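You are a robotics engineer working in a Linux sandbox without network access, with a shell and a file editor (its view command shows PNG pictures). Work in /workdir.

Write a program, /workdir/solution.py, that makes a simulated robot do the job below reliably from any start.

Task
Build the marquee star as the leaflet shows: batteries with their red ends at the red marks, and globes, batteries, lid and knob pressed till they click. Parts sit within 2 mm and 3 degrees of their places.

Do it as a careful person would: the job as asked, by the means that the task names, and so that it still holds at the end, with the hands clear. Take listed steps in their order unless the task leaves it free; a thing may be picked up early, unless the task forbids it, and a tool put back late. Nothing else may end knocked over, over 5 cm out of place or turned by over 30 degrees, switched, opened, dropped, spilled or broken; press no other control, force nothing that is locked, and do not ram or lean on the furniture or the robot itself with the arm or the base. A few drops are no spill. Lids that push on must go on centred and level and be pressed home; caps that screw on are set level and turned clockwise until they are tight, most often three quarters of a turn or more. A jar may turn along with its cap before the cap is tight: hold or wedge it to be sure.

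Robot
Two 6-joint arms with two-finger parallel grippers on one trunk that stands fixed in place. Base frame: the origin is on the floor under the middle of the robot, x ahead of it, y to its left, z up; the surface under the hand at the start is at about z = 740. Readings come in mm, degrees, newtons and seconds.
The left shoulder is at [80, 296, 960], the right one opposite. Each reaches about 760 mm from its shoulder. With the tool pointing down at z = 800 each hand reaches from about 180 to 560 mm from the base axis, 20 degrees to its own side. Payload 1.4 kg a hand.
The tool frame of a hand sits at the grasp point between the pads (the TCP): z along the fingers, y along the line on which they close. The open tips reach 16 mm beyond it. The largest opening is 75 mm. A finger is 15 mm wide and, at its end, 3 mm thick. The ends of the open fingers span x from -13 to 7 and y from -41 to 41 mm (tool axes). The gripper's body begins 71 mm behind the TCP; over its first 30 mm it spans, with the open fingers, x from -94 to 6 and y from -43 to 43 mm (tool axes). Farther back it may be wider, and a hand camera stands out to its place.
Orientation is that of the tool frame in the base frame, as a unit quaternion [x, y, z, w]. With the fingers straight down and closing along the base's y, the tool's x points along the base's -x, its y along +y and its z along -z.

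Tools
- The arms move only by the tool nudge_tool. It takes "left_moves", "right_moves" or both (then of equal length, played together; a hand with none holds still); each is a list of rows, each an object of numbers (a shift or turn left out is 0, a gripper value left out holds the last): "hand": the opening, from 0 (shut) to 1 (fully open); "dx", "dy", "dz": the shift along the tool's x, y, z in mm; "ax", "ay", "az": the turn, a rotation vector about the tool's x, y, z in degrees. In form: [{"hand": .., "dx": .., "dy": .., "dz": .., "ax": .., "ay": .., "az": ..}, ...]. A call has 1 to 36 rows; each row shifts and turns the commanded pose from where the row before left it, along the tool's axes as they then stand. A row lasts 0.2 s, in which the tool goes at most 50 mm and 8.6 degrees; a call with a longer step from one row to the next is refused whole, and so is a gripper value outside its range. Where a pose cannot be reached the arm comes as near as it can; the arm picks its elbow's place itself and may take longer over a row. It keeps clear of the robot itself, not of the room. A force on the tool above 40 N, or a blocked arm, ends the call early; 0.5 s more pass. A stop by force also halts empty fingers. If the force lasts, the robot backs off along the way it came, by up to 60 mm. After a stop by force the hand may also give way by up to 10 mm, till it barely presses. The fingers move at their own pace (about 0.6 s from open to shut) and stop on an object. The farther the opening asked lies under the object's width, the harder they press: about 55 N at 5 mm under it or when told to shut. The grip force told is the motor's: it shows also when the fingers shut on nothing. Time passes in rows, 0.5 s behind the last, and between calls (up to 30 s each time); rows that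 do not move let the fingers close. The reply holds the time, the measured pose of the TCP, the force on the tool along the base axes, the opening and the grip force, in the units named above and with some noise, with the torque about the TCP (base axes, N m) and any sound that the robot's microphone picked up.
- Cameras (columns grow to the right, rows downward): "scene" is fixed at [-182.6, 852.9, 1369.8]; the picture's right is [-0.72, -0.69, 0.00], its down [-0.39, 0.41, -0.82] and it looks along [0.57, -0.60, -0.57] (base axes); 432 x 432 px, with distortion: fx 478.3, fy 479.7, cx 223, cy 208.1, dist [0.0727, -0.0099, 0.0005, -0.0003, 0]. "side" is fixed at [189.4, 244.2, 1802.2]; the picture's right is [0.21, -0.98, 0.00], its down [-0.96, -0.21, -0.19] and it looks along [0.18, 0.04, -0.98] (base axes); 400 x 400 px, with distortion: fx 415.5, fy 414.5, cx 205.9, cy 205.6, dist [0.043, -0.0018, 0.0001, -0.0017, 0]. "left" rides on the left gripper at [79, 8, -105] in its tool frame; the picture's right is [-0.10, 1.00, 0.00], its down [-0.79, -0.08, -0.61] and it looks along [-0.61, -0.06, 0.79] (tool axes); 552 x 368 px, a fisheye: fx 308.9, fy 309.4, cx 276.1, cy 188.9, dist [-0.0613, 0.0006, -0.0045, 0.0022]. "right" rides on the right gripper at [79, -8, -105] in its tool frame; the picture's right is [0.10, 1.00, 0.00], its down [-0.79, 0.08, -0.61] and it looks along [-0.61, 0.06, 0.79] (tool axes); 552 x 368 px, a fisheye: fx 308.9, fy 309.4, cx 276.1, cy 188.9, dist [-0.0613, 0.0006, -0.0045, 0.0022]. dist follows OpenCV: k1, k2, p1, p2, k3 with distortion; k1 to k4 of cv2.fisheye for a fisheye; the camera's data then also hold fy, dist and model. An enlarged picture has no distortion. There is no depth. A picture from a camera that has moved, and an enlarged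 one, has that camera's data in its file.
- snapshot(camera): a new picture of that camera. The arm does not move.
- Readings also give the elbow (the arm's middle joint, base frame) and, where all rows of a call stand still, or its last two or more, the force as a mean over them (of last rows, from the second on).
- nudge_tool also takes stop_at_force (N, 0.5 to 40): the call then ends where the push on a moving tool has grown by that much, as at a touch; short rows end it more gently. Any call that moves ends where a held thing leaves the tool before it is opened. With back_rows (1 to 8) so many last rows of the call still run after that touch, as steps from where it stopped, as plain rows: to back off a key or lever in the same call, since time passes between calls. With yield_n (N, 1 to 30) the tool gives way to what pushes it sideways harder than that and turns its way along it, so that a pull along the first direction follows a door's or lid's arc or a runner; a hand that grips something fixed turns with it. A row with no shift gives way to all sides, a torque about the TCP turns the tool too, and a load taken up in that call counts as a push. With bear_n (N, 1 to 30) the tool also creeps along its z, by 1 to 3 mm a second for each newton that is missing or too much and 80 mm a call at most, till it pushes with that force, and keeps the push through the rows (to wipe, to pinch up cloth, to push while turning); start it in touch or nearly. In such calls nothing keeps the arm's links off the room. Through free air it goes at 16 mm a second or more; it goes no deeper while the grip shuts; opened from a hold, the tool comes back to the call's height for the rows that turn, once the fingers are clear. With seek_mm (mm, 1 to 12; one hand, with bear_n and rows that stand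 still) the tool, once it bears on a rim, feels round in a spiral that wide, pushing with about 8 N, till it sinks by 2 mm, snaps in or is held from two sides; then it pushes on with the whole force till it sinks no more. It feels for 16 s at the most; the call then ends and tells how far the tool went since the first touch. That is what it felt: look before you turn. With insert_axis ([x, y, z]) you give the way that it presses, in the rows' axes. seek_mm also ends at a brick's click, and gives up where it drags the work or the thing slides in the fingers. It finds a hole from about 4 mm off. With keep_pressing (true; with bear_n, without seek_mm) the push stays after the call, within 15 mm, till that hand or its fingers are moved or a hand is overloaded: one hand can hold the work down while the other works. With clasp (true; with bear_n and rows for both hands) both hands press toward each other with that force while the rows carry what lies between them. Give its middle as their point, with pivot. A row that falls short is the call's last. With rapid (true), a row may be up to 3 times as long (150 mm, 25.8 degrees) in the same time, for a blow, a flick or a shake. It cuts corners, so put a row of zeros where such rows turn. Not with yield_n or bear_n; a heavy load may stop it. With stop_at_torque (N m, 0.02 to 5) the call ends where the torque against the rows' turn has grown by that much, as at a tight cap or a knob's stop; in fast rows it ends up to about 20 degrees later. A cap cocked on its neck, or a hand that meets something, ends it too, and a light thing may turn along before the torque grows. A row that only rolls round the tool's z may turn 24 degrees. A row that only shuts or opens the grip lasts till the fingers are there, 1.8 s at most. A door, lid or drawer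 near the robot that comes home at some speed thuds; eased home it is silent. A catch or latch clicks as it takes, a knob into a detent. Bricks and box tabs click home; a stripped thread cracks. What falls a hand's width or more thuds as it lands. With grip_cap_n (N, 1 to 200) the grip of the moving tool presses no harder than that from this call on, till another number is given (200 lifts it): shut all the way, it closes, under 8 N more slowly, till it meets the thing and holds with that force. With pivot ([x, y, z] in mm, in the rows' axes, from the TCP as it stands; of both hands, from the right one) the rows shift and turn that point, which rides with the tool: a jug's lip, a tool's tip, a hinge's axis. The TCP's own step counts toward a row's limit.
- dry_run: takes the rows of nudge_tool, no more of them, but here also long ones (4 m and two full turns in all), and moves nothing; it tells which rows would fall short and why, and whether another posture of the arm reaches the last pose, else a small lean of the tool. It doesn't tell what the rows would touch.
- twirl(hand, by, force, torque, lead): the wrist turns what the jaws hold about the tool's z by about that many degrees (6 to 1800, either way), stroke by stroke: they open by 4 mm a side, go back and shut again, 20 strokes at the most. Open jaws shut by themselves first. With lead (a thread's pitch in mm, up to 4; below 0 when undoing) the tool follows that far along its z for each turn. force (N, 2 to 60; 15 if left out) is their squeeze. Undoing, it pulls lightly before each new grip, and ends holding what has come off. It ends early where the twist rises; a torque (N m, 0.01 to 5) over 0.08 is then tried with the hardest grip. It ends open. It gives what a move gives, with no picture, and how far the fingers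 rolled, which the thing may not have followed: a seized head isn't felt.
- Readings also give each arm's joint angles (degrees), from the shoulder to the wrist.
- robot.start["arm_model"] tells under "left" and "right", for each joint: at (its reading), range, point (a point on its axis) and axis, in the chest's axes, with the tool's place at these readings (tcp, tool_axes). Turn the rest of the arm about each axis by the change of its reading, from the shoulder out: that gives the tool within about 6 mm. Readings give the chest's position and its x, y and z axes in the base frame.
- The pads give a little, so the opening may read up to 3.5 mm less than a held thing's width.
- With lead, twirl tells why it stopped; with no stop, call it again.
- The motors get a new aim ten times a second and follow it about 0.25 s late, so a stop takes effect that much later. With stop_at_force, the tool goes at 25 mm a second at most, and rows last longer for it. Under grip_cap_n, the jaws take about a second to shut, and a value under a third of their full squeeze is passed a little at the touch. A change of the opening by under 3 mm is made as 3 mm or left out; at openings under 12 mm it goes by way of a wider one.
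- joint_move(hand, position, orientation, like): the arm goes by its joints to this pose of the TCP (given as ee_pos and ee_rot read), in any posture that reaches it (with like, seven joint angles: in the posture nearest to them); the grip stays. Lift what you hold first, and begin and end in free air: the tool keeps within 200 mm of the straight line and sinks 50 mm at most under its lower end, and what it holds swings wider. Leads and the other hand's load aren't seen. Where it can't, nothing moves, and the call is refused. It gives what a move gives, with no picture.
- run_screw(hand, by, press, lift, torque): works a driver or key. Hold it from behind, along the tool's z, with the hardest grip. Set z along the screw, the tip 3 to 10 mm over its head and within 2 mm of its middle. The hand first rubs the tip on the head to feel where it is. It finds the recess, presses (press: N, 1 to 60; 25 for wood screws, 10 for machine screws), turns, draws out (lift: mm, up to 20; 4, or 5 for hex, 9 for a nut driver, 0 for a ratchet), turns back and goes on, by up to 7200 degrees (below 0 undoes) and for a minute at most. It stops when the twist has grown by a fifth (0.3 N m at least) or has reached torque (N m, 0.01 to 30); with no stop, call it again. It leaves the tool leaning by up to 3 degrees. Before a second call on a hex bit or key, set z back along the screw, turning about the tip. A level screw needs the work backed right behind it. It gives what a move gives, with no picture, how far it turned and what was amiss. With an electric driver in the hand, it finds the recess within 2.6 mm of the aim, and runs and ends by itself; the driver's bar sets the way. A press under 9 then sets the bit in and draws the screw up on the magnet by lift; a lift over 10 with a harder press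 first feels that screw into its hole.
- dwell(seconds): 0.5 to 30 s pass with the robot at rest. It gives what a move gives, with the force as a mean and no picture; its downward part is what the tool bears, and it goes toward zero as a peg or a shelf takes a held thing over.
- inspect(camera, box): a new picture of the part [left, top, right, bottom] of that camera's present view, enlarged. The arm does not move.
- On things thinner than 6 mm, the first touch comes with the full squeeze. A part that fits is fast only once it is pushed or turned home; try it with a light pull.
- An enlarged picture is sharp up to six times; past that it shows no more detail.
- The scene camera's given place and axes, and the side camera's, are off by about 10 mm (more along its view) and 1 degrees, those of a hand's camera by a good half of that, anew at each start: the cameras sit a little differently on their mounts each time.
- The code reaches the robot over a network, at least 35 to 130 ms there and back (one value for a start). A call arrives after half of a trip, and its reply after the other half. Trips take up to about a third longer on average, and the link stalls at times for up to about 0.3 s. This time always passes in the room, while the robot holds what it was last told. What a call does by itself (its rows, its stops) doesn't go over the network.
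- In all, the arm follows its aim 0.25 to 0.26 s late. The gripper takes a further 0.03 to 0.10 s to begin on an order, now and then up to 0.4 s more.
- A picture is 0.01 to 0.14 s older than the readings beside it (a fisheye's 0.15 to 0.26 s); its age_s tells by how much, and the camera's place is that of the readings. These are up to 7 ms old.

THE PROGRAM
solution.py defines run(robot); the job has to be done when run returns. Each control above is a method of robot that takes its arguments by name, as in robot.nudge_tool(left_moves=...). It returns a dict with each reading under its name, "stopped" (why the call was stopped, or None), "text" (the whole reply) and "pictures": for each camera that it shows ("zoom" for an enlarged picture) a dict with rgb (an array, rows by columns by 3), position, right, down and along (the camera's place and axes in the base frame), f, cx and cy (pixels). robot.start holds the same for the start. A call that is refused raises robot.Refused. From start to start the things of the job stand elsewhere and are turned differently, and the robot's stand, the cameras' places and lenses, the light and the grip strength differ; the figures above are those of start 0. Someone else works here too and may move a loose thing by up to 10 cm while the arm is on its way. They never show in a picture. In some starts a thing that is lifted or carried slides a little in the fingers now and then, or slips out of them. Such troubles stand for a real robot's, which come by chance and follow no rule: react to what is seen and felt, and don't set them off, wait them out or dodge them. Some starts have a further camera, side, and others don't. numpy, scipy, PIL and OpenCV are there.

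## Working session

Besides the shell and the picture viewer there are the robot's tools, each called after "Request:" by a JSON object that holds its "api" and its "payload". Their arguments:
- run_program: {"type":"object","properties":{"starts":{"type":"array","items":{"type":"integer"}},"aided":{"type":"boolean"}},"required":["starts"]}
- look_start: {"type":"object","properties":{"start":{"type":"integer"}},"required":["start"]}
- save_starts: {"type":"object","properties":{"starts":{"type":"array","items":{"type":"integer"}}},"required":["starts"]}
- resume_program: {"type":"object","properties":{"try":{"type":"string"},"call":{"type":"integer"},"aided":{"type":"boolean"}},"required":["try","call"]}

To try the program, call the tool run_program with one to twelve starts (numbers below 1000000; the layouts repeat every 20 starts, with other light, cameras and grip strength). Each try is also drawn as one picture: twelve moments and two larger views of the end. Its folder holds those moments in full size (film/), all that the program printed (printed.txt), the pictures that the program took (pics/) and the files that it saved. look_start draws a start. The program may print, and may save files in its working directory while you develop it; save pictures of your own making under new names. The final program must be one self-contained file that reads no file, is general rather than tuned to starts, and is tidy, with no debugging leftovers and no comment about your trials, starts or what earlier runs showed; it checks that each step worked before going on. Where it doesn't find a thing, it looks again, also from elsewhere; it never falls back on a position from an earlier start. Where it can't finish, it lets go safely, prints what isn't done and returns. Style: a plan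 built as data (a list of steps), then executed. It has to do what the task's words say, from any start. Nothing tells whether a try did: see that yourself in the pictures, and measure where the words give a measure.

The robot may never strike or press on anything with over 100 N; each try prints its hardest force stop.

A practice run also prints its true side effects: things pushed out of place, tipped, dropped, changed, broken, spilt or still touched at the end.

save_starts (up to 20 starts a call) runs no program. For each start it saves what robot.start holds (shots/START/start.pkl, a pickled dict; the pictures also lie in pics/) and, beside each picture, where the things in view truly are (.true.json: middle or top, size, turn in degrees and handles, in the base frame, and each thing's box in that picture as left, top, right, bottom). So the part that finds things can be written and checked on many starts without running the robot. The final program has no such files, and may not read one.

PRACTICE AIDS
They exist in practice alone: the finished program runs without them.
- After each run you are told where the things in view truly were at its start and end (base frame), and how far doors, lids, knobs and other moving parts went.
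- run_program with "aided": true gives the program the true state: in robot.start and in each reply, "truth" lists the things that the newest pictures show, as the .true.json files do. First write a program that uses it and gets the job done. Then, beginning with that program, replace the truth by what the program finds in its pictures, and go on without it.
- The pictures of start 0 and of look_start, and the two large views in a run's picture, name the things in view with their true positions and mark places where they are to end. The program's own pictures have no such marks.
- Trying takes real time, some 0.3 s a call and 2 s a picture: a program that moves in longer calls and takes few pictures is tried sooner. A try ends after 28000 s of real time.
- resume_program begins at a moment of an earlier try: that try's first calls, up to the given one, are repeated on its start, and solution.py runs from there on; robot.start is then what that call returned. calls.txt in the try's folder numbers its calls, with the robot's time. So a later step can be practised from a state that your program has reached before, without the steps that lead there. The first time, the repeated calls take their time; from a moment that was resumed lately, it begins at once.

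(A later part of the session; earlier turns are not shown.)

```bash
cd /workdir && cat dev/m9_build.py
```

```text
# ----------------------------------------------------------------------------
# Handling the parts
# ----------------------------------------------------------------------------

ELBOW_ROOM = 230.0      # how far ahead of the robot the lowest slot should lie for the hand and its camera
FARTHEST_DRAW = 40.0    # how far the backboard may be moved for that
PRESSES = (4, 8, 13, 18, 23, 28)
GUESSES = ((-0.4, 0), (-1.3, 0), (0.8, 0), (-0.4, 1.3), (-0.4, -1.3), (-2.3, 0), (1.9, 0))  # along and across the sight


def aligned(kind, tool, held, goal):
    """The tool pose nearest to a given one at which a part, so held, lies at its goal."""
    R = (tool @ held)[:3, :3]
    R = swing(R[:, 2], goal[:3, 2]) @ R
    if kind.period:
        spin = heading(goal[:3, :3].T @ R[:, 0])
        R = goal[:3, :3] @ rz(spin - wrap(spin, kind.period))
    return pose(goal[:3, 3], R) @ inv(held)


def close(A, B, within):
    return max(norm(A[:3, 3] - B[:3, 3]), turn_between(A, B)) < within


def easiest(arms, tools, width, ground, extra=0.0):
    """The arm and the tool pose, out of many, that cost the least."""
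    costs = np.array([strain(arm, tools, width, ground, 0, True) + extra
                      + np.abs(arm.joints_for(tools) - arm.joints).max(1) / 50 for arm in arms])
    if np.isinf(costs.min()):
        raise Trouble('no hand can get there')
    a, best = np.unravel_index(costs.argmin(), costs.shape)
    return arms[a], tools[best]


class Builder(Bench):
    def __init__(self, robot):
        super().__init__(robot)
        self.done, self.drawn = [], 0.0

    def move_board(self, place):
        self.board.place = place
        for thing in self.seated():
            thing.place = place @ thing.seat

    def forget(self, thing):
        if thing is not self.board:
            self.things.remove(thing)
        self.lost.append(thing)
        self.odds[thing.kind][:] = 1

    def doubt(self, kinds):
        """A part that seems to lie on the backboard before its turn may not be there at all."""
        for part in [part for kind in kinds for part in self.strays(kind)]:
            self.forget(part)

    def hover(self, arm, tool, width=None):
        if not close(raised(tool, HOVER), arm.tool, 60):
            arm.trim = 0.0
        self.use(arm).approach(raised(tool, HOVER), 9, self.ground(), width)

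    def fit_board(self, arm):
        """Fit the backboard with all that is on it: where it was, or else anywhere near."""
        solids = BOARD.solids + [solid.moved(thing.seat) for thing in self.seated() for solid in thing.kind.solids]
        guess, own = levelled(self.board.place, TABLE), [self.board, *self.seated()]
        shot = arm.picture(around(apply(guess, BOARD_MARKS), 15))
        fit = self.fit(arm, shot, solids, guess, [6, 6, 3, 0.7, 0.7, 2], 6, own)
        note(f'board {describe(fit, guess)}', fit=fit)
        if fit.share < 0.72 and fit.length > 150:
            shot = arm.picture()
            places = [guess] + scan(*shot, solids, 360, TABLE, 'table', hand_mask(arm), 4)
            wide = max((self.fit(arm, shot, solids, place, [20, 20, 3, 0.7, 0.7, 8], 20, own) for place in places
                        if norm(place[:3, 3] - guess[:3, 3]) < 150), key=lambda fit: fit.support)
            note(f'board widely {describe(wide, guess)}', fit=wide)
            if wide.share > max(fit.share + 0.1, 0.7) and wide.length > 300:
                shot = arm.picture(around(apply(wide.place, BOARD_MARKS), 15))
                fit = self.fit(arm, shot, solids, wide.place, [4, 4, 3, 0.7, 0.7, 2], 4, own)
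        return fit

    def sight_board(self, arm):
        fit = self.fit_board(arm)
        if fit.length > 150:
            if fit.share < 0.6:
                self.forget(self.board)
                raise Trouble('the backboard is not where it was')
            self.move_board(fit.place)

    def find_board(self):
        for arm, rank in itertools.product(self.arms, (0, 15)):
            joints = lookouts(arm, self.ground())
            seen = sights(arm, joints, around(apply(self.board.place, BOARD_MARKS), 60)).mean(1)
            self.use(arm).travel(joints[np.argsort(-seen)[rank]], self.ground(), OPEN)
            fit = self.fit_board(arm)
            if fit.share > 0.65 and fit.length > 400:
                return self.move_board(fit.place)
        raise Trouble('the backboard is not in sight')

    def find_lost(self):
        """Look for each lost thing from where the hands are, then round where it was last, then everywhere."""
        while self.lost:
            thing = self.lost.pop()
            if thing is self.board:
                self.find_board()
                continue
            arm = min(self.arms, key=lambda arm: norm(arm.tool[:3, 3] - thing.position))
            self.examine(arm, [thing.kind])
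            self.search([thing.kind], thing.position[:2], (60, 60), 3)
            self.search([thing.kind], thing.position[:2], (200, 250), 5)

    def seek(self, kind):
        """Look for a part all over the table. A pink globe may also have been taken for the knob."""
        self.search([kind], [support.position[:2] for support in self.found(*SUPPORTS)], (170, 200), 8)
        if not self.loose(kind):
            for knob in self.loose(KNOB) if kind is PINK_GLOBE else []:
                self.forget(knob)
                self.lost.append(Thing(kind, knob.place))
            raise Trouble(f'no {kind.name} is in sight')

    def sight_part(self, arm, part, reach):
        """A part can only lie at certain heights; what it seems to lie off from them is the arm's error."""
        view, _ = arm.picture(around(apply(part.place, part.kind.points), reach + 6))
        guess = part.place
        for _ in range(2):
            fit = self.fit_resting(arm, (view, arm.camera), part.kind, guess, reach, [part])
            error = 0.0 if self.on_board(fit.place[:3, 3]) else self.level(part.kind, fit.place) - fit.place[2, 3]
            note(f'sight {part.kind.name} {describe(fit, part.place)} at {fit.place[:3, 3]} axis {fit.place[:3, 2]} error {error:.1f} hue {fit.hue_miss:.2f}', fit=fit)
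            if fit.share < 0.5 or abs(arm.trim + error) > 10:
                break
            arm.trim, guess, reach = arm.trim + error, raised(fit.place, error), 3
            fit.place = guess
            if abs(error) < 2.5:
                break
        if not convincing(part.kind, fit, expected=True):
            self.forget(part)
            raise Trouble(f'the {part.kind.name} is not where it was')
        part.place, part.necks = fit.place, fit.necks
        if part.kind is KNOB and part.place[2, 2] > 0.9:
            part.place = pose(part.position)

    def sight_load(self, arm, again=False):
        """See how the part sits in the fingers.

        Its distance from the camera is hard to see, and so is the knob's tilt. Where a part doesn't stand out,
        it is taken to sit as it did.
        """
        part, _ = arm.load
        kind, guess = part.kind, part.place
        shot = arm.picture(around(apply(guess, kind.points), 10))
        axes = swing(arm.tool[:3, 2], guess[:3, 3] - arm.camera[:3, 3]) @ arm.tool[:3, :3]
        spread = np.array([1, 0.6, 0.3, 1, 2, 1] if again and kind.small else [1.5, 0.6, 1.5, 2, 5, 2])
        spread[3:] *= 0.2 if kind is KNOB else 1
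        fit = self.fit(arm, shot, kind.solids, guess, spread, 5, [part], axes)
        note(f'held {kind.name} {describe(fit, guess)} in tool {(inv(arm.tool) @ fit.place)[:3, 3]}', fit=fit)
        if fit.share < 0.65:
            pads = arm.tool @ pose([0, 0, 11])
            slipped = max((self.fit(arm, shot, kind.solids, raised(pads @ pose(R=ry(angle)) @ inv(pads) @ guess, -drop),
                                    [4, 1, 3, 4, 12, 4], 6, [part], axes) for angle in (-20, 0, 20) for drop in (0, 6)),
                          key=lambda fit: fit.support)
            note(f'slipped? {describe(slipped, guess)}', fit=slipped)
            fit = slipped if slipped.share > max(fit.share + 0.15, 0.68) else fit
        if fit.share > 0.5:
            part.place, arm.load = fit.place, (part, inv(fit.place) @ arm.tool)

    def pick(self, part, leg):
        """Tells whether the part was taken; it is not if a close look calls for another plan."""
        arm, kind, take = leg.arm, part.kind, leg.take
        for reach in (9, 4, 4):
            self.hover(arm, take, leg.width + 25)
            self.sight_part(arm, part, reach)
            planned, take = take, aligned(kind, take, inv(leg.grasp), part.place)
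            cost = strain(arm, take, leg.width + SLACK, self.ground(but=part), leg.spare - 1)
            note(f'take changes by {untwist(inv(planned) @ take)} cost {cost:.1f}')
            if np.isinf(cost) or turn_between(leg.take, take) > 25:
                return False
            if close(planned, take, 9):
                break
        arm.settle(take, HOVER, 1.5, (0, 0, 12), leg.width + SLACK, again=12)
        grasp = inv(part.place) @ arm.tool @ pose([0, (inv(arm.tool) @ take)[1, 3], 0])
        arm.grip(0)
        note(f'gripped width {arm.width} for {leg.width} miss {arm.miss(take)} force {arm.force}')
        if abs(arm.width + 1 - leg.width) > 3.5 or arm.width < EMPTY:
            raise Trouble(f'the fingers did not get hold of the {kind.name}')
        arm.load, part.origin, part.pushed, part.necks = (part, grasp), arm.tool, 0, None
        arm.plumb(HOVER)
        note(f'lifted width {arm.width} force {arm.force}')
        return True

    def let_go(self, arm):
        arm.load = None
        arm.grip(arm.width + 1.5 + SLACK)
        arm.plumb(HOVER)

    def lower(self, arm, put):
        """From above a tool pose, bring the part down till it rests on something, and let it go."""
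        part, grasp = arm.load
        point = inv(grasp)[:3, 3]
        arm.settle(raised(put, 7), HOVER - 7, 2.5, point, tries=2, limit=np.inf)
        arm.touch()
        note(f'set down miss {arm.miss(put, point)} force {arm.force}')
        self.let_go(arm)
        if part.kind in GLOBES and part.place[2, 2] > 0.9:
            part.place = pose(part.position - NECK_END * (part.place[:3, 2] - UP))
        if not self.on_board(part.position):
            part.place[2, 3] = self.level(part.kind, part.place)

    def set_down(self, leg):
        """Leave the part on its way, turned as nearly as can be as the next leg needs it."""
        arm, goal = leg.arm, leg.put @ inv(leg.grasp)
        self.hover(arm, leg.put)
        self.sight_load(arm)
        part, held = arm.load[0], inv(arm.load[1])
        change = untwist(inv(leg.put) @ aligned(part.kind, leg.put, held, goal))
        options = [pose(goal[:3, 3], leg.put[:3, :3] @ turn(share * change[3:])) @ pose(-held[:3, 3])
                   for share in (1, 0.7, 0.35, 0)]
        costs = strain(arm, np.array(options), leg.width + SLACK, self.ground())
        note(f'set-down changes by {change} costs {costs} tilt {angle_between(goal[:3, 2], UP):.0f}')
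        self.lower(arm, options[np.argmin(np.minimum(costs, 99) + [3.1, 4, 5, 3 + 3 * np.isfinite(costs).any()])])

    def line_up(self, leg, step, put, attempt):
        """Bring the part to just above where it goes in. Gives the tool's pose at the seat, and the part's foot.

        The farther the arm reaches, the more it drifts outward on its way down, so it aims short by as much.
        """
        arm, kind, clear = leg.arm, step.kind, step.kind.entry + 4
        out, away = ((put[:3, 3] - origin) * [1, 1, 0] for origin in (SHOULDERS[arm.name], apply(put, SIGHT_LINE[0])))
        lead = rz(heading(away)) @ [*GUESSES[attempt], 0] - unit(out) * np.clip((norm(out) - 330) / 230, -0.3, 1)
        for look in range(4):
            self.sight_load(arm, look > 0)
            held = inv(arm.load[1])
            planned = put  # dev
            put = aligned(kind, put, held, shifted(self.board.place @ step.seat, lead))
            foot = apply(held, [0, 0, kind.points[:, 2].min()])
            cost = strain(arm, raised(put, step.loose), leg.width + SLACK, self.ground())
            note(f'put changes by {untwist(inv(planned) @ put)} cost {cost:.1f} miss {arm.miss(put, foot)} turn {turn_between(arm.tool, put):.1f} lead {lead}')
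            if np.isinf(cost) and not close(leg.put, put, 7):
                raise Trouble(f'the {kind.name} sits awkwardly in the hand')
            if look and norm(arm.miss(put, foot)[:2]) < 0.5 + 0.3 * look and turn_between(arm.tool, put) < 1.5:
                break
            arm.settle(raised(put, clear), 8 if look or attempt else HOVER - clear, 0.7, foot, limit=6)
        return put, foot

    def insert(self, leg, step):
        """Bring the part into its seat; if it comes to rest on a rim, lift it and aim anew."""
        arm, put, kind, clicks = leg.arm, leg.put, step.kind, leg.arm.clicks
        self.hover(arm, put)
        for attempt in range(len(GUESSES)):
            self.sight_board(arm)
            put, foot = self.line_up(leg, step, put, attempt)
            arm.plumb(step.loose - arm.miss(put, foot)[2] - 4 * (not kind.small))
            note(f'down miss {arm.miss(put, foot)} force {arm.force}')
            if step.loose:
                return
            arm.press(foot, PRESSES[:4 if step.clicks else 1], ceiling=apply(put, foot)[2] + 0.65 * kind.entry)
            height = arm.miss(put, foot)[2]
            note(f'relaxed miss {arm.miss(put, foot)} force {arm.force}')
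            if arm.clicks > clicks or height < 0.5 * kind.entry or (attempt > 1 and not step.clicks):
                return
            arm.plumb(kind.entry + 10 - height)
        raise Trouble(f'the {kind.name} does not go in')

    def sight_seat(self, arm, part, step, height=0.0):
        """Look at a part that was let go at its seat. Gives how far it lies from that, across and in height.

        If the robot's stand hides it, it is taken to lie where it was let go.
        """
        self.sight_board(arm)
        seat = aligned(part.kind, part.place, np.eye(4), self.board.place @ step.seat)
        guess, across = raised(seat, height), 1.5 if part.kind.small else 3
        shot = arm.picture(around(apply(guess, part.kind.points), 14))
        fit = self.fit(arm, shot, part.kind.solids, guess, [across, across, 4, 4, 4, 4], 6, [part])
        note(f'check {part.kind.name} {describe(fit, seat)}', fit=fit)
        hidden = fit.length < 1.5 * part.kind.radius
        if fit.share < 0.5 and not hidden:
            self.forget(part)
            raise Trouble(f'the {part.kind.name} is not at its seat')
        part.place = guess if hidden else fit.place
        off = inv(seat) @ part.place
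        return norm(off[:2, 3]), (apply(off, part.kind.points) - part.kind.points)[:, 2].max()

    def mark_home(self, part, step, seat=None):
        nominal = aligned(part.kind, inv(self.board.place) @ part.place, np.eye(4), step.seat)
        part.seat = nominal if seat is None else seat
        self.move_board(self.board.place)
        self.done.append(step)

    @contextlib.contextmanager
    def listening(self, arm, part, step):
        """Whatever else happens meanwhile, a part that is heard to click is home."""
        clicks = arm.clicks
        try:
            yield
        finally:
            if step.clicks and arm.clicks > clicks:
                arm.load = None
                self.mark_home(part, step)

    def lodged(self, step):
        """The part that lies loose in a step's seat and is worth a push, if there is one."""
        for part in self.loose(step.kind) if step.clicks else []:
            seat = aligned(part.kind, part.place, np.eye(4), self.board.place @ step.seat)
            if part.pushed < 4 and norm((part.position - seat[:3, 3])[:2]) < 5 and turn_between(seat, part.place) < 20:
                return part

    def push_home(self, part, step):
        """Press on a part with the shut fingertips, as plumb as can be.

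        Without a click it is home only if it lies right in its seat after one such push, and bears a second.
        """
        kind, seat, ground = part.kind, self.board.place @ step.seat, self.ground(but=part)
        tools = (seat @ kind.twins[:, None] @ kind.pushes).reshape(-1, 4, 4)
        part.pushed += 1
        arm, tool = easiest(self.arms, tools, 0, ground, 100 * (1 + tools[:, 2, 2]))
        rise = np.clip(part.position[2] - seat[2, 3], 0, kind.entry)
        arm.failures.append(tool)
        self.hover(arm, raised(tool, rise), OPEN)
        across, height = self.sight_seat(arm, part, step, rise)
        if across > 5:
            raise Trouble(f'the {kind.name} lies beside its seat')
        top = shifted(tool, part.position - seat[:3, 3])
        with self.listening(arm, part, step):
            arm.settle(raised(top, 4), HOVER - 4, 1, TIP, 0)
            arm.plumb(-6)
            borne = arm.press(TIP, PRESSES[1:], floor=apply(top, TIP)[2] - height - 6)
        if borne and part.pushed > 1 and across < 2 and height < 1.5 and step not in self.done:
            self.mark_home(part, step)
        if step in self.done:
            arm.failures.pop()
        arm.plumb(HOVER)

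    def finish(self, leg, step):
        """Put the held part in and let it go. A part that doesn't click is measured where it lies."""
        arm, (part, _) = leg.arm, leg.arm.load
        with self.listening(arm, part, step):
            self.insert(leg, step)
            self.let_go(arm)
        if not step.clicks:
            arm.approach(arm.tool, 9, width=OPEN)
            across, height = self.sight_seat(arm, part, step)
            if across > 2 or height > 4:
                raise Trouble(f'the {part.kind.name} lies {across:.1f} mm beside and {height:.1f} mm above its seat')
            self.mark_home(part, step, levelled(inv(self.board.place) @ part.place, step.seat[2, 3]))

    def make_room(self, lack):
        """Draw the backboard away from the robot's stand, by the globe that is farthest from it."""
        globe = max((t for t in self.seated() if t.kind in GLOBES), key=lambda t: t.position[0])
        ground, shift = self.ground(but=globe), np.array([lack, 0, 0])
        round_ball = globe.kind.grasps[globe.kind.widths == 2 * BALL]
        tools = (globe.place @ globe.kind.twins[:, None] @ round_ball).reshape(-1, 4, 4)
        arm, tool = easiest(self.arms, tools, 2 * BALL + SLACK, ground)
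        grasp = inv(self.board.place) @ tool
        self.hover(arm, tool, OPEN)
        self.sight_board(arm)
        arm.settle(self.board.place @ grasp, HOVER, 1.5, (0, 0, 12), 2 * BALL + SLACK, again=12)
        arm.grip(0)
        start = arm.tool[:3, 3]
        if abs(arm.width + 1 - 2 * BALL) < 3.5:
            arm.slide(shift)
        self.move_board(shifted(self.board.place, (arm.tool[:3, 3] - start) * [1, 1, 0]))
        self.drawn += max(arm.tool[0, 3] - start[0], 5)
        note(f'drawn by {arm.tool[:3, 3] - start} for {lack:.0f}')
        self.let_go(arm)
        self.hover(arm, self.board.place @ grasp, OPEN)
        self.sight_board(arm)

    def clear_hands(self):
        """After trouble: put back what is still held, and get the hands up."""
        for arm in self.arms:
            if arm.load and arm.width < EMPTY:
                self.forget(arm.load[0])
                arm.load = None
            low = self.ground().gaps(arm.tool[None], hand_points(arm.width), (10,))[0][0] < 18
            if low and not arm.load:
                self.let_go(arm)
            elif arm.load:
                arm.plumb(HOVER * (0.2 + 0.8 * low))
                self.hover(arm, arm.load[0].origin)
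                self.lower(arm, arm.load[0].origin)

    def advance(self, step):
        """Take a step's part one leg further on its way."""
        if self.lodged(step):
            return self.push_home(self.lodged(step), step)
        lack = min(ELBOW_ROOM - apply(self.board.place, [*SLOTS[2], 0])[0], FARTHEST_DRAW - self.drawn)
        if step.kind in (BATTERY, LID, KNOB) and lack > 12:
            return self.make_room(lack)
        if not self.loose(step.kind):
            self.seek(step.kind)
        seat, parts = raised(self.board.place @ step.seat, step.loose), self.strays(step.kind) or self.loose(step.kind)
        for spare in (1, 0.3, -1):
            legs = {part: first_leg(self.arms, self.things, part, seat, spare) for part in parts}
            part = min(legs, key=lambda part: legs[part].cost)
            leg = legs[part]
            if np.isfinite(leg.cost):
                break
        note(f'LEG {step.title}: {leg.arm.name} cost {leg.cost:.1f} last {leg.last} w {leg.width} take {leg.take[:3, 3]} z {leg.take[:3, 2]} put {leg.put[:3, 3]} z {leg.put[:3, 2]}')
        if not np.isfinite(leg.cost):
            self.forget(part)
            raise Trouble(f'no hand can get at the {step.kind.name}')
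        if step.kind is LINER:      # once it is in the hand, it hides the backboard from the camera
            self.hover(leg.arm, leg.put, OPEN)
            self.sight_board(leg.arm)
        leg.arm.failures.append(leg.take)
        if self.pick(part, leg):
            leg.arm.failures[-1] = leg.put
            if leg.last:
                self.finish(leg, step)
            else:
                self.set_down(leg)
            leg.arm.failures.pop()

    def carry_out(self, steps):
        """Do one of some steps whose order is free, and give it. After trouble the next one has its turn, but
        a part that has strayed onto the backboard comes first."""
        count = len(self.done)
        for _ in range(24):
            try:
                self.clear_hands()
                self.find_lost()
                steps.sort(key=lambda step: (not self.lodged(step), not self.strays(step.kind)))
                self.advance(steps[0])
            except Trouble as trouble:
                print(f'{steps[0].title}: {trouble}')
                steps = steps[1:] + steps[:1]
                self.doubt([kind for kind in PARTS if all(kind is not step.kind for step in steps)])
            if len(self.done) > count:
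                return self.done[-1]
        raise Trouble('it takes too many tries')

    def withdraw(self):
        self.clear_hands()
        self.use(None)


def persist(title, action):
    """Try something up to three times, and tell whether it worked."""
    for _ in range(3):
        try:
            action()
            return True
        except Trouble as trouble:
            print(f'{title}: {trouble}')
    return False


# ----------------------------------------------------------------------------
# The plan, in the leaflet's order. Seats are given in the backboard's frame
# ----------------------------------------------------------------------------

@dataclass(eq=False)
class Step:
    """Within a stage the order is free. A part with a loose height is let go that high above its seat, and then
    pushed home with the fingertips."""
    stage: int
    title: str
    kind: Kind
    seat: np.ndarray
    clicks: bool = True
    loose: float = 0.0


PLAN = [
    Step(1, 'glitter liner over the sockets', LINER, pose([0, 0, 11.4]), clicks=False),
    Step(2, 'rim round the liner', RIM, pose([0, 0, 5]), clicks=False),
    Step(3, 'white globe at the top', WHITE_GLOBE, pose([*SOCKETS[0], 31.5])),
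    Step(3, 'pink globe on the left', PINK_GLOBE, pose([*SOCKETS[1], 31.5])),
    Step(3, 'pink globe on the right', PINK_GLOBE, pose([*SOCKETS[2], 31.5])),
    Step(3, 'white globe at the lower left', WHITE_GLOBE, pose([*SOCKETS[3], 31.5])),
    Step(3, 'white globe at the lower right', WHITE_GLOBE, pose([*SOCKETS[4], 31.5])),
    Step(4, 'middle battery', BATTERY, pose([*SLOTS[1], 14.5]), loose=8),
    Step(4, 'upper battery', BATTERY, pose([*SLOTS[0], 14.5]), loose=8),
    Step(4, 'lower battery', BATTERY, pose([*SLOTS[2], 14.5]), loose=8),
    Step(5, 'battery lid', LID, pose([*SLOTS[1], 16])),
    Step(6, 'dimmer knob', KNOB, pose([*SHAFT, 11.2])),
]


def run(robot):
    builder, to_do = Builder(robot), list(PLAN)
    try:
        if not persist('looking round', builder.survey):
            raise Trouble('the things cannot be made out')
        while to_do:
            step = builder.carry_out([step for step in to_do if step.stage == to_do[0].stage])
            to_do.remove(step)
            print(f'done: {step.title}')
    except Exception as trouble:      # whatever it is, the hands must still let go
        print(f'stopped: {trouble}')
        print('not done: ' + ', '.join(step.title for step in to_do))
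    persist('withdrawing', builder.withdraw)
```

```bash
cd /workdir && cat dev/m6_world.py && cat wl.py sh4.py && cat ed.py build.py final.py tr.sh
```

```text
# ----------------------------------------------------------------------------
# What is known of the things, and how the hand can get at them
# ----------------------------------------------------------------------------

HOVER = 40.0
SLACK = 9.0         # how much wider than a part the fingers open
TIP = np.array([0, 0, 16.0])


def grasps(width, spots, depths, leans=range(-36, 37, 6), skews=(0,), cost=0.0):
    """Tool poses in a part's frame: each spot (a pose) lies between the pads, a depth beyond the TCP.

    Each comes with the part's width there and what it costs beyond a plain grasp.
    """
    return [(width, spot @ pose(R=ry(lean) @ DOWN @ rz(skew)) @ pose([0, 0, -depth]),
             cost + abs(skew) / 12 + (abs(lean) > 120))
            for spot in spots for depth in depths for lean in leans for skew in skews]


def spun(at, angles):
    return np.array([pose(at, rz(angle)) for angle in angles])


def wall_spots():
    notch = polar(55.5, 54)
    walls = [unit(polar(104.5, 54 + k) - notch) for k in (-36, 36)]
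    return [spot for wall in walls for along in (20, 28)
            for spot in spun([*(notch + along * wall), 20], heading(wall) + np.array([0, 180]))]


class Kind:
    """period is the turn about z after which it looks the same, 0 for round things; rest the height of its origin
    over what it lies on; entry the height over its seat at which it begins to go in."""

    def __init__(self, name, solids, period=360, rest=0.0, entry=0.0, holds=()):
        self.name, self.solids, self.period, self.rest, self.entry = name, solids, period, rest, entry
        self.widths, self.grasps, self.costs = (np.array([hold[k] for hold in holds]) for k in range(3))
        self.twins = spun((0, 0, 0), np.arange(0, 360, period or 10))
        self.points = np.concatenate([solid.points for solid in solids])
        self.radius = np.linalg.norm(self.points[:, :2], axis=1).max()
        self.small = self.radius < 60
        top = spun((0, 0, self.points[:, 2].max()), (90, 270))
        self.pushes = np.array([tool for _, tool, _ in grasps(0, top, [TIP[2]])])


BOARD = Kind('backboard', backboard())
TRAY = Kind('tray', tray(), 180)
HOLDERS = Kind('holders', holders())
STAND = Kind('stand', stand())
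LEAFLET = Kind('leaflet', leaflet())
SHIRT = Kind('shirt', shirt(), 180)
FAR_HALF = Kind('far half', [Solid([(x, y, z) for x, z in ((470, 0), (850, 0), (600, 270), (850, 270))
                                    for y in (-300, 650)], 'white')])
LINER = Kind('liner', liner(), 72, entry=13, holds=grasps(24, spun((0, 0, 12), range(0, 72, 12)), [11]))
RIM = Kind('rim', rim(), 72, entry=9.5, holds=grasps(3.6, wall_spots(), [10]))
GLOBES = PINK_GLOBE, WHITE_GLOBE = [
    Kind(f'{paint} globe', globe(paint), 0, 12.3, 8, grasps(24.6, [np.eye(4)], [9, 12], range(-180, 180, 5))
         + grasps(24.6, [np.eye(4)], [12], [-130, -110, -90, -70, -50, 50, 70, 90, 110, 130], (-30, -15, 15, 30))
         + grasps(29.9, [pose([0, 0, -2.65], rx(angle)) for angle in (90, -90)], [12], [0], cost=1))
    for paint in ('pink', 'white')]
BATTERY = Kind('battery', battery(), 360, 7.1, 8.5,
               grasps(50, spun((0, 0, 0), (90, 270)), [12]) + grasps(50, spun((0, 0, 0), (90, 270)), [14], cost=1)
               + grasps(14.2, spun((0, 0, 0), (0, 180)), [12.5], cost=6))
LID = Kind('lid', lid(), 180, entry=6,
           holds=grasps(6, spun((0, 0, 15), [0]), [12, 14]) + grasps(26, spun((0, 0, 15), [90]), [12, 14]))
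KNOB = Kind('knob', knob(), 0, entry=9, holds=grasps(18, spun((0, 0, 10), [0]), [10, 13]))
SUPPORTS = (BOARD, TRAY)
FIXTURES = (*SUPPORTS, LEAFLET)


class Thing:
    """seat is its pose on the backboard once it is built in, origin the tool's pose when it was last picked up,
    and pushed how often it was pushed since. necks tells what the pictures show for each direction of a globe's axis.
    """

    def __init__(self, kind, place):
        self.kind, self.place, self.seat, self.origin, self.necks = kind, place, None, None, None
        self.pushed = 0

    @property
    def position(self):
        return self.place[:3, 3]

    @property
    def body(self):
        return self.kind.solids, self.place


def cells(points):
    """Indices into the height map, which has a cell for each square millimetre."""
    index = np.clip(np.rint(points[..., :2] - WORKTOP[0]), 0, WORKTOP[1] - WORKTOP[0] - 1).astype(np.int32)
    return index[..., 0], index[..., 1]


@functools.lru_cache(64)
def relief(kind, place_bytes):
    """The heights of a thing's solids, each with the window of the height map that it covers."""
    place, patches = np.frombuffer(place_bytes).reshape(4, 4), []
    for solid in kind.solids:
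        window = tuple(slice(max(i.min() - 1, 0), i.max() + 1) for i in cells(apply(place, solid.points)))
        x, y = np.mgrid[window]
        eyes = apply(inv(place), np.stack([x + WORKTOP[0, 0], y + WORKTOP[0, 1], np.full(x.shape, 2e3)], -1))
        patches.append((window, 2e3 - solid.depths(eyes, -place[2, :3])))
    return patches


def disc(radius):
    return (np.hypot(*np.mgrid[-radius:radius + 1, -radius:radius + 1]) <= radius + 0.3).astype(np.uint8)


class Ground:
    """The height of whatever stands on the table."""

    def __init__(self, things):
        self.heights = {0: np.full((WORKTOP[1] - WORKTOP[0]).astype(int), TABLE, np.float32)}
        for thing in things:
            for window, heights in relief(thing.kind, thing.place.tobytes()):
                self.heights[0][window] = np.maximum(self.heights[0][window], heights)

    def under(self, points, margin=0):
        if margin not in self.heights:
            self.heights[margin] = cv2.dilate(self.heights[0], disc(margin))
        return self.heights[margin][cells(points)]

    def gaps(self, tools, points, margins):
        """For each margin and tool pose, how high the tool's points pass over what lies within that margin."""
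        placed = carried(tools, points)
        return [(placed[..., 2] - self.under(placed, margin)).min(1) for margin in margins]

    def wrist_gap(self, arm, joints):
        return self.gaps(wrist_at(arm.name, joints), KNUCKLE, (8,))[0]


def carried(frames, points):
    return points @ frames[:, :3, :3].transpose(0, 2, 1) + frames[:, None, :3, 3]


def body_gap(tools, points):
    """How far the tool's points stay from the robot's own stand and shoulders."""
    x, y, z = np.moveaxis(carried(tools, points), -1, 0)
    return np.minimum(np.maximum(x - PLINTH[0], z - PLINTH[1]), np.hypot(x - 60, np.abs(y) - 300) - 44).min(1)


def strain(arm, tools, width, ground, spare=0.0, pressing=False):
    """How awkward each tool pose is; inf where the arm can't take it or the hand would hit something.

    A plan keeps something to spare for the corrections that come with a closer look; with less than nothing
    to spare the fingertips may touch down. To press, the arm must be able to aim well beyond the pose.
    """
    flat, points, least, spare = tools.reshape(-1, 4, 4), hand_points(width), 2 * spare - 0.5, max(spare, 0)
    costs, tilt = np.full(len(flat), np.inf), np.degrees(np.arccos(np.clip(-flat[:, 2, 2], -1, 1)))
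    left = np.flatnonzero((tilt < 56 - 5 * spare) & (np.abs(flat[:, 2, 1]) < 0.3 - 0.1 * spare))
    if len(left):
        joints = arm.joints_for(flat[left])
        room = np.minimum(arm.room(joints), arm.room(arm.joints_for(raised(flat[left], HOVER + 12))))
        left, joints, room = (a[room.min(1) > 5 * spare - 2] for a in (left, joints, room))
    if len(left):
        tight, loose = ground.gaps(flat[left], points, (1, 5))
        wide, = ground.gaps(flat[left], points[points[:, 2] < -25], (8,))
        read = tool_at(arm.name, joints - arm.bias)
        own = np.min([body_gap(read, points), body_gap(flat[left], points) + 4,
                      body_gap(raised(read, HOVER - 5), hand_points(OPEN))], 0)
        blind = np.clip(14 - body_gap(flat[left], SIGHT_LINE), 0, 20)
        steep = flat[left, 2, :3] @ unit(SIGHT_LINE[0] - SIGHT_LINE[-1])
        cost = ((tilt[left] / 35) ** 2 + 8 * np.abs(flat[left, 2, 1]) + 2 * (np.maximum(1 - room / 20, 0) ** 2).sum(1)
                + (np.maximum(70 - joints[:, 2], 0) / 13) ** 2 + 9 * np.maximum(0.55 - steep, 0) ** 2
                + 0.25 * np.clip(4 - loose, 0, 10) + 0.15 * np.clip(8 - wide, 0, 15) + 0.15 * np.maximum(15 - own, 0)
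                + 0.15 * blind)
        if pressing:
            aims = joints + arm.give(joints, -18 * UP)
            cost += 0.5 * np.clip(-body_gap(tool_at(arm.name, aims - arm.bias), points), 0, 24)
            cost += np.clip(-arm.room(aims).min(1), 0, 6)
        clear = (tight > least) & (own > 3 * spare - 3) & (ground.wrist_gap(arm, joints) > 5 + 10 * spare)
        costs[left] = np.where(clear, cost, np.inf)
        for tool in arm.failures:
            costs[left] += 3 * (np.abs((flat[left] - tool)[:, :3] / [0.2, 0.2, 0.2, 15]).max((1, 2)) < 1)
    return costs.reshape(tools.shape[:-2])


def free_spots(things, kind, ground):
    """Level places with room for a part, on a tray or on the table between the trays and the backboard."""
    supports = [apply(t.place, t.kind.points)[:, :2] for t in things if t.kind in SUPPORTS]
    sides = ConvexHull(np.concatenate(supports)).equations
    grid = np.mgrid[150:650:6, -350:350:6].reshape(2, -1).T
    grid = grid[(grid @ sides[:, :2].T + sides[:, 2]).max(1) < -kind.radius]
    floor, room = ground.under(grid), np.zeros(len(grid))
    for level in (TABLE, TABLE + FELT):
        flat = (np.abs(ground.heights[0] - level) < 1).astype(np.uint8)
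        room = np.maximum(room, cv2.distanceTransform(flat, cv2.DIST_L2, 5)[cells(grid)])
    spots, needed = [], np.linalg.norm(kind.points, axis=1).max() + 3
    for i in np.argsort(-room):
        if room[i] > needed and all(norm(grid[i] - spot[:2]) > 45 for spot in spots):
            spots.append(np.array([*grid[i], floor[i]]))
    return spots


def resting_places(kind, spots):
    if kind in GLOBES:
        attitudes = [pose([0, 0, 17.6])] + [pose([0, 0, kind.rest], rz(yaw) @ ry(90)) for yaw in range(0, 360, 45)]
    else:
        attitudes = spun((0, 0, kind.rest), np.arange(0, kind.period or 1, 30))
    return [pose(spot) @ attitude for spot in spots for attitude in attitudes]


@dataclass
class Leg:
    """One carry: the arm takes the part at one tool pose and lets it go at another, for good if it is the last."""
    arm: object
    width: float
    grasp: np.ndarray
    take: np.ndarray
    put: np.ndarray
    last: bool
    cost: float
    spare: float


def first_leg(arms, things, part, seat, spare):
    """The first leg of the easiest way to bring a part to its seat, by way of places where it is set down."""
    kind, ground = part.kind, Ground([t for t in things if t is not part])

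    def holds(place, pressing=False):
        tools = place @ kind.twins[:, None] @ kind.grasps
        costs = np.tile(kind.costs / 2, (len(arms), len(kind.twins), 1))
        for (a, arm), width in itertools.product(enumerate(arms), set(kind.widths)):
            alike = kind.widths == width
            costs[a][:, alike] += strain(arm, tools[:, alike], width + SLACK, ground, spare, pressing)
        return costs.min(1), tools[costs.argmin(1), np.arange(len(kind.grasps))]

    def set_downs(place, costs, tools):
        """A globe that is let go leaning a little rocks upright by itself."""
        if kind not in GLOBES or place[2, 2] < 0.9:
            return costs, tools
        depths, ways = np.linalg.norm(kind.grasps[:, :3, 3], axis=1), kind.grasps[:, 2, :3]
        lean = np.degrees(np.arccos(np.clip(ways @ ways.T, -1, 1)))
        extra = np.where((lean < 21) & (np.abs(depths - depths[:, None]) < 0.1), (lean / 14) ** 2, np.inf)
        total = costs[:, None] + extra
        return total.min(2), np.take_along_axis(tools, total.argmin(2)[..., None, None], 1)

    (start, takes), (end, puts) = holds(part.place), holds(seat, kind.small)
    total, last = start + 1.5 * end, True
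    if total.min() > 3.5 and np.isfinite(start).any() and kind.small:
        places = resting_places(kind, free_spots(things, kind, ground))
        again = [holds(place) for place in places]
        down = [set_downs(place, *hold) for place, hold in zip(places, again)]
        taking, putting = (np.array([costs.ravel() for costs, _ in table]) for table in (again, down))
        remaining = 3 + (taking + 1.5 * end.ravel()).min(1) if places else []
        onward = [3 + (costs + putting + remaining[:, None]).min() for costs in taking]
        for place, (costs, tools), rest in zip(places, down, np.minimum(remaining, onward)):
            by_way = start + costs + rest + 0.003 * norm(place[:3, 3] - part.position)
            if by_way.min() < total.min():
                total, puts, last = by_way, tools, False
    a, g = np.unravel_index(total.argmin(), total.shape)
    return Leg(arms[a], kind.widths[g], kind.grasps[g], takes[a, g], puts[a, g], last, total[a, g], spare)


exec(open('off.py').read())
from multiprocessing import Pool
S=pickle.load(open('snaps.pkl','rb'))
def setup(s):
    b=bench_of(s['run']+'/c0'); arm=[a for a in b.arms if a.name==s['hand']][0]; arm.trim=0; arm.read(s['reply'])
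    return b,arm,(View(dict(s['pic'],rgb=cv2.imdecode(s['pic']['jpg'],1))),arm.camera)
def vis(arm,p):
    u=arm.lens.project(apply(inv(arm.camera),p))
    return arm.lens.holds(u,8) and not hand_mask(arm)[int(u[1]),int(u[0])]
exec(open('wl.py').read())
b=bench_of('040_start425/c6'); st=PLAN[6]; part=b.loose(WHITE_GLOBE)[0]; sh=b.found(SHIRT)[0]
for dy in (-10,-4,0,4,10,None):
    if dy is None: b.things.remove(sh)
    else: sh.place=pose([569,-506+dy,740])
    for spare in (1,0.3,-1):
        leg=first_leg(b.arms,b.things,part,b.board.place@st.seat,spare)
        if np.isfinite(leg.cost): break
    print(dy,spare,leg.arm.name,leg.cost,leg.take[:3,2],leg.take[:3,1],leg.last)
# the shirt through the whole chain on the pictures that show it
def job(s):
    T=[t for t in s['truth'] or [] if 'shirt' in t['name'] and t['centre'][2]>765]
    b,arm,shot=setup(s); b.things=[t for t in b.things if t.kind is not SHIRT]
    c=np.array(T[0]['centre'])+[-11,-1,0] if T else np.full(3,np.nan)
    fits=[b.fit(arm,shot,SHIRT.solids,p,[22,22,3,.75,.75,10],22) for p in b.candidates(arm,shot,SHIRT) if not b.taken(SHIRT,p,shot[1])]
    for r in sorted(fits,key=lambda f:-f.support):
        if r.share>.35 and r.length>1.5*SHIRT.radius and r.hue_miss<.5:
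            f=max((b.fit_resting(arm,shot,SHIRT,g,13) for g in levelled(r.place,740)@LOOKALIKES[SHIRT]),key=lambda f:f.support)
            if convincing(SHIRT,f): return s['run'],s['call'],round(f.share,2),round(f.length),round(f.hue_miss,2),f.place[:2,3].round(),(f.place[:2,3]-c[:2]).round(),round(wrap(heading(f.place[:3,0]),180))
for r in Pool(2).map(job,[s for s in S if s['hand']=='right'][::2]):
    if r: print(*r)
def sub(f,*pairs):
    import glob
    f=glob.glob(f'dev/{f}*.py')[0] if not f.endswith('.py') else f
    s=open(f).read()
    for a,b in zip(pairs[::2],pairs[1::2]):
        assert a in s,(f,a)
        s=s.replace(a,b)
    open(f,'w').write(s)
import sys,glob,base64,pickle
s=''.join(open(f).read() for f in sorted(glob.glob('dev/m[0-9]*.py')))
if len(sys.argv)>1:
    s+=open('dev/harness.py').read()+open(f'dev/{sys.argv[1]}.py').read()
    raws=[open(f'runs/{f}.pkl','rb').read() for f in sys.argv[2:]]
    s+=f'\n_STATE={[base64.b64encode(raw) for raw in raws]!r}\n'
    for f,raw in zip(sys.argv[2:],raws): print(f,'resume at call',pickle.loads(raw)['calls'])
open('solution.py','w').write(s); compile(s,'solution.py','exec'); print(len(s.splitlines()),'lines')
import builtins,symtable
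_t=symtable.symtable(s,'s','exec'); defs=set(dir(builtins))|{x.get_name() for x in _t.get_symbols() if x.is_assigned() or x.is_imported() or x.is_namespace()}
def walk(tb):
    for x in tb.get_symbols():
        if x.is_global() and x.is_referenced() and x.get_name() not in defs: print('UNDEFINED',x.get_name(),tb.get_name())
    for c in tb.get_children(): walk(c)
walk(_t)
import glob,re,ast,symtable,builtins
s=''.join(open(f).read() for f in sorted(glob.glob('dev/m[0-9]*.py')))
s=''.join(l for l in s.splitlines(True) if not l.lstrip().startswith('note(') and not l.rstrip().endswith('# dev'))
s=re.sub(r'\n{4,}','\n\n\n',s).rstrip()+'\n'
assert 'note(' not in s and 'describe(' not in s and 'open(' not in s
tree=ast.parse(s); open('solution.py','w').write(s); print(len(s.splitlines()),'lines')
top=symtable.symtable(s,'s','exec'); defs=set(dir(builtins))|{x.get_name() for x in top.get_symbols() if x.is_assigned() or x.is_imported() or x.is_namespace()}
loads={n.id for n in ast.walk(tree) if isinstance(n,ast.Name) and isinstance(n.ctx,ast.Load)}
attrs={n.attr for n in ast.walk(tree) if isinstance(n,ast.Attribute) and isinstance(n.ctx,ast.Load)}
print('undefined',{n for n in loads if n not in defs and not any(isinstance(m,(ast.Name,ast.arg,ast.FunctionDef,ast.ExceptHandler)) and (getattr(m,'id',None)==n and isinstance(m.ctx,ast.Store) or getattr(m,'arg',None)==n or getattr(m,'name',None)==n) for m in ast.walk(tree))})
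print('unused globals',[x.get_name() for x in top.get_symbols() if x.get_name() not in loads])
print('unused attrs',{n.attr for n in ast.walk(tree) if isinstance(n,ast.Attribute) and isinstance(n.ctx,ast.Store)}-attrs)
for c in tree.body:
    if isinstance(c,ast.ClassDef):
        for f in c.body:
            if isinstance(f,ast.FunctionDef) and f.name not in attrs and not f.name.startswith('__'): print('unused method',c.name,f.name)
for f in ast.walk(tree):
    if isinstance(f,ast.FunctionDef):
        names=[n for n in ast.walk(f) if isinstance(n,ast.Name)]
        un=({n.id for n in names if isinstance(n.ctx,ast.Store)}|{a.arg for a in f.args.args})-{n.id for n in names if isinstance(n.ctx,ast.Load)}-{'_','self'}
        if un: print('unused locals',f.name,un)
for i,l in enumerate(s.splitlines(),1):
    if len(l)>120: print('long',i,len(l))
#!/bin/bash
# tr.sh run : troubles in short
for d in runs/$1*; do echo "== $d"; grep -v "^ *[0-9]* *[0-9.]* \(  \|[a-zL]\|CHECK\)" $d/out.txt | grep -v "yaw.*axis\|^ *File\|^    \|^$\|heard: snap$\|REPLY stops so far[^/]*$\|heard: snap . stops\|Traceback\|first touch" | sed 's/^ *\([0-9]*\) *[0-9.]* DONE \([0-9]*\).*/D\2@\1/' | cut -c1-${2:-170} | uniq -c | sed 's/^ *1 //' | tr '\n' '|' ; echo; done
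```

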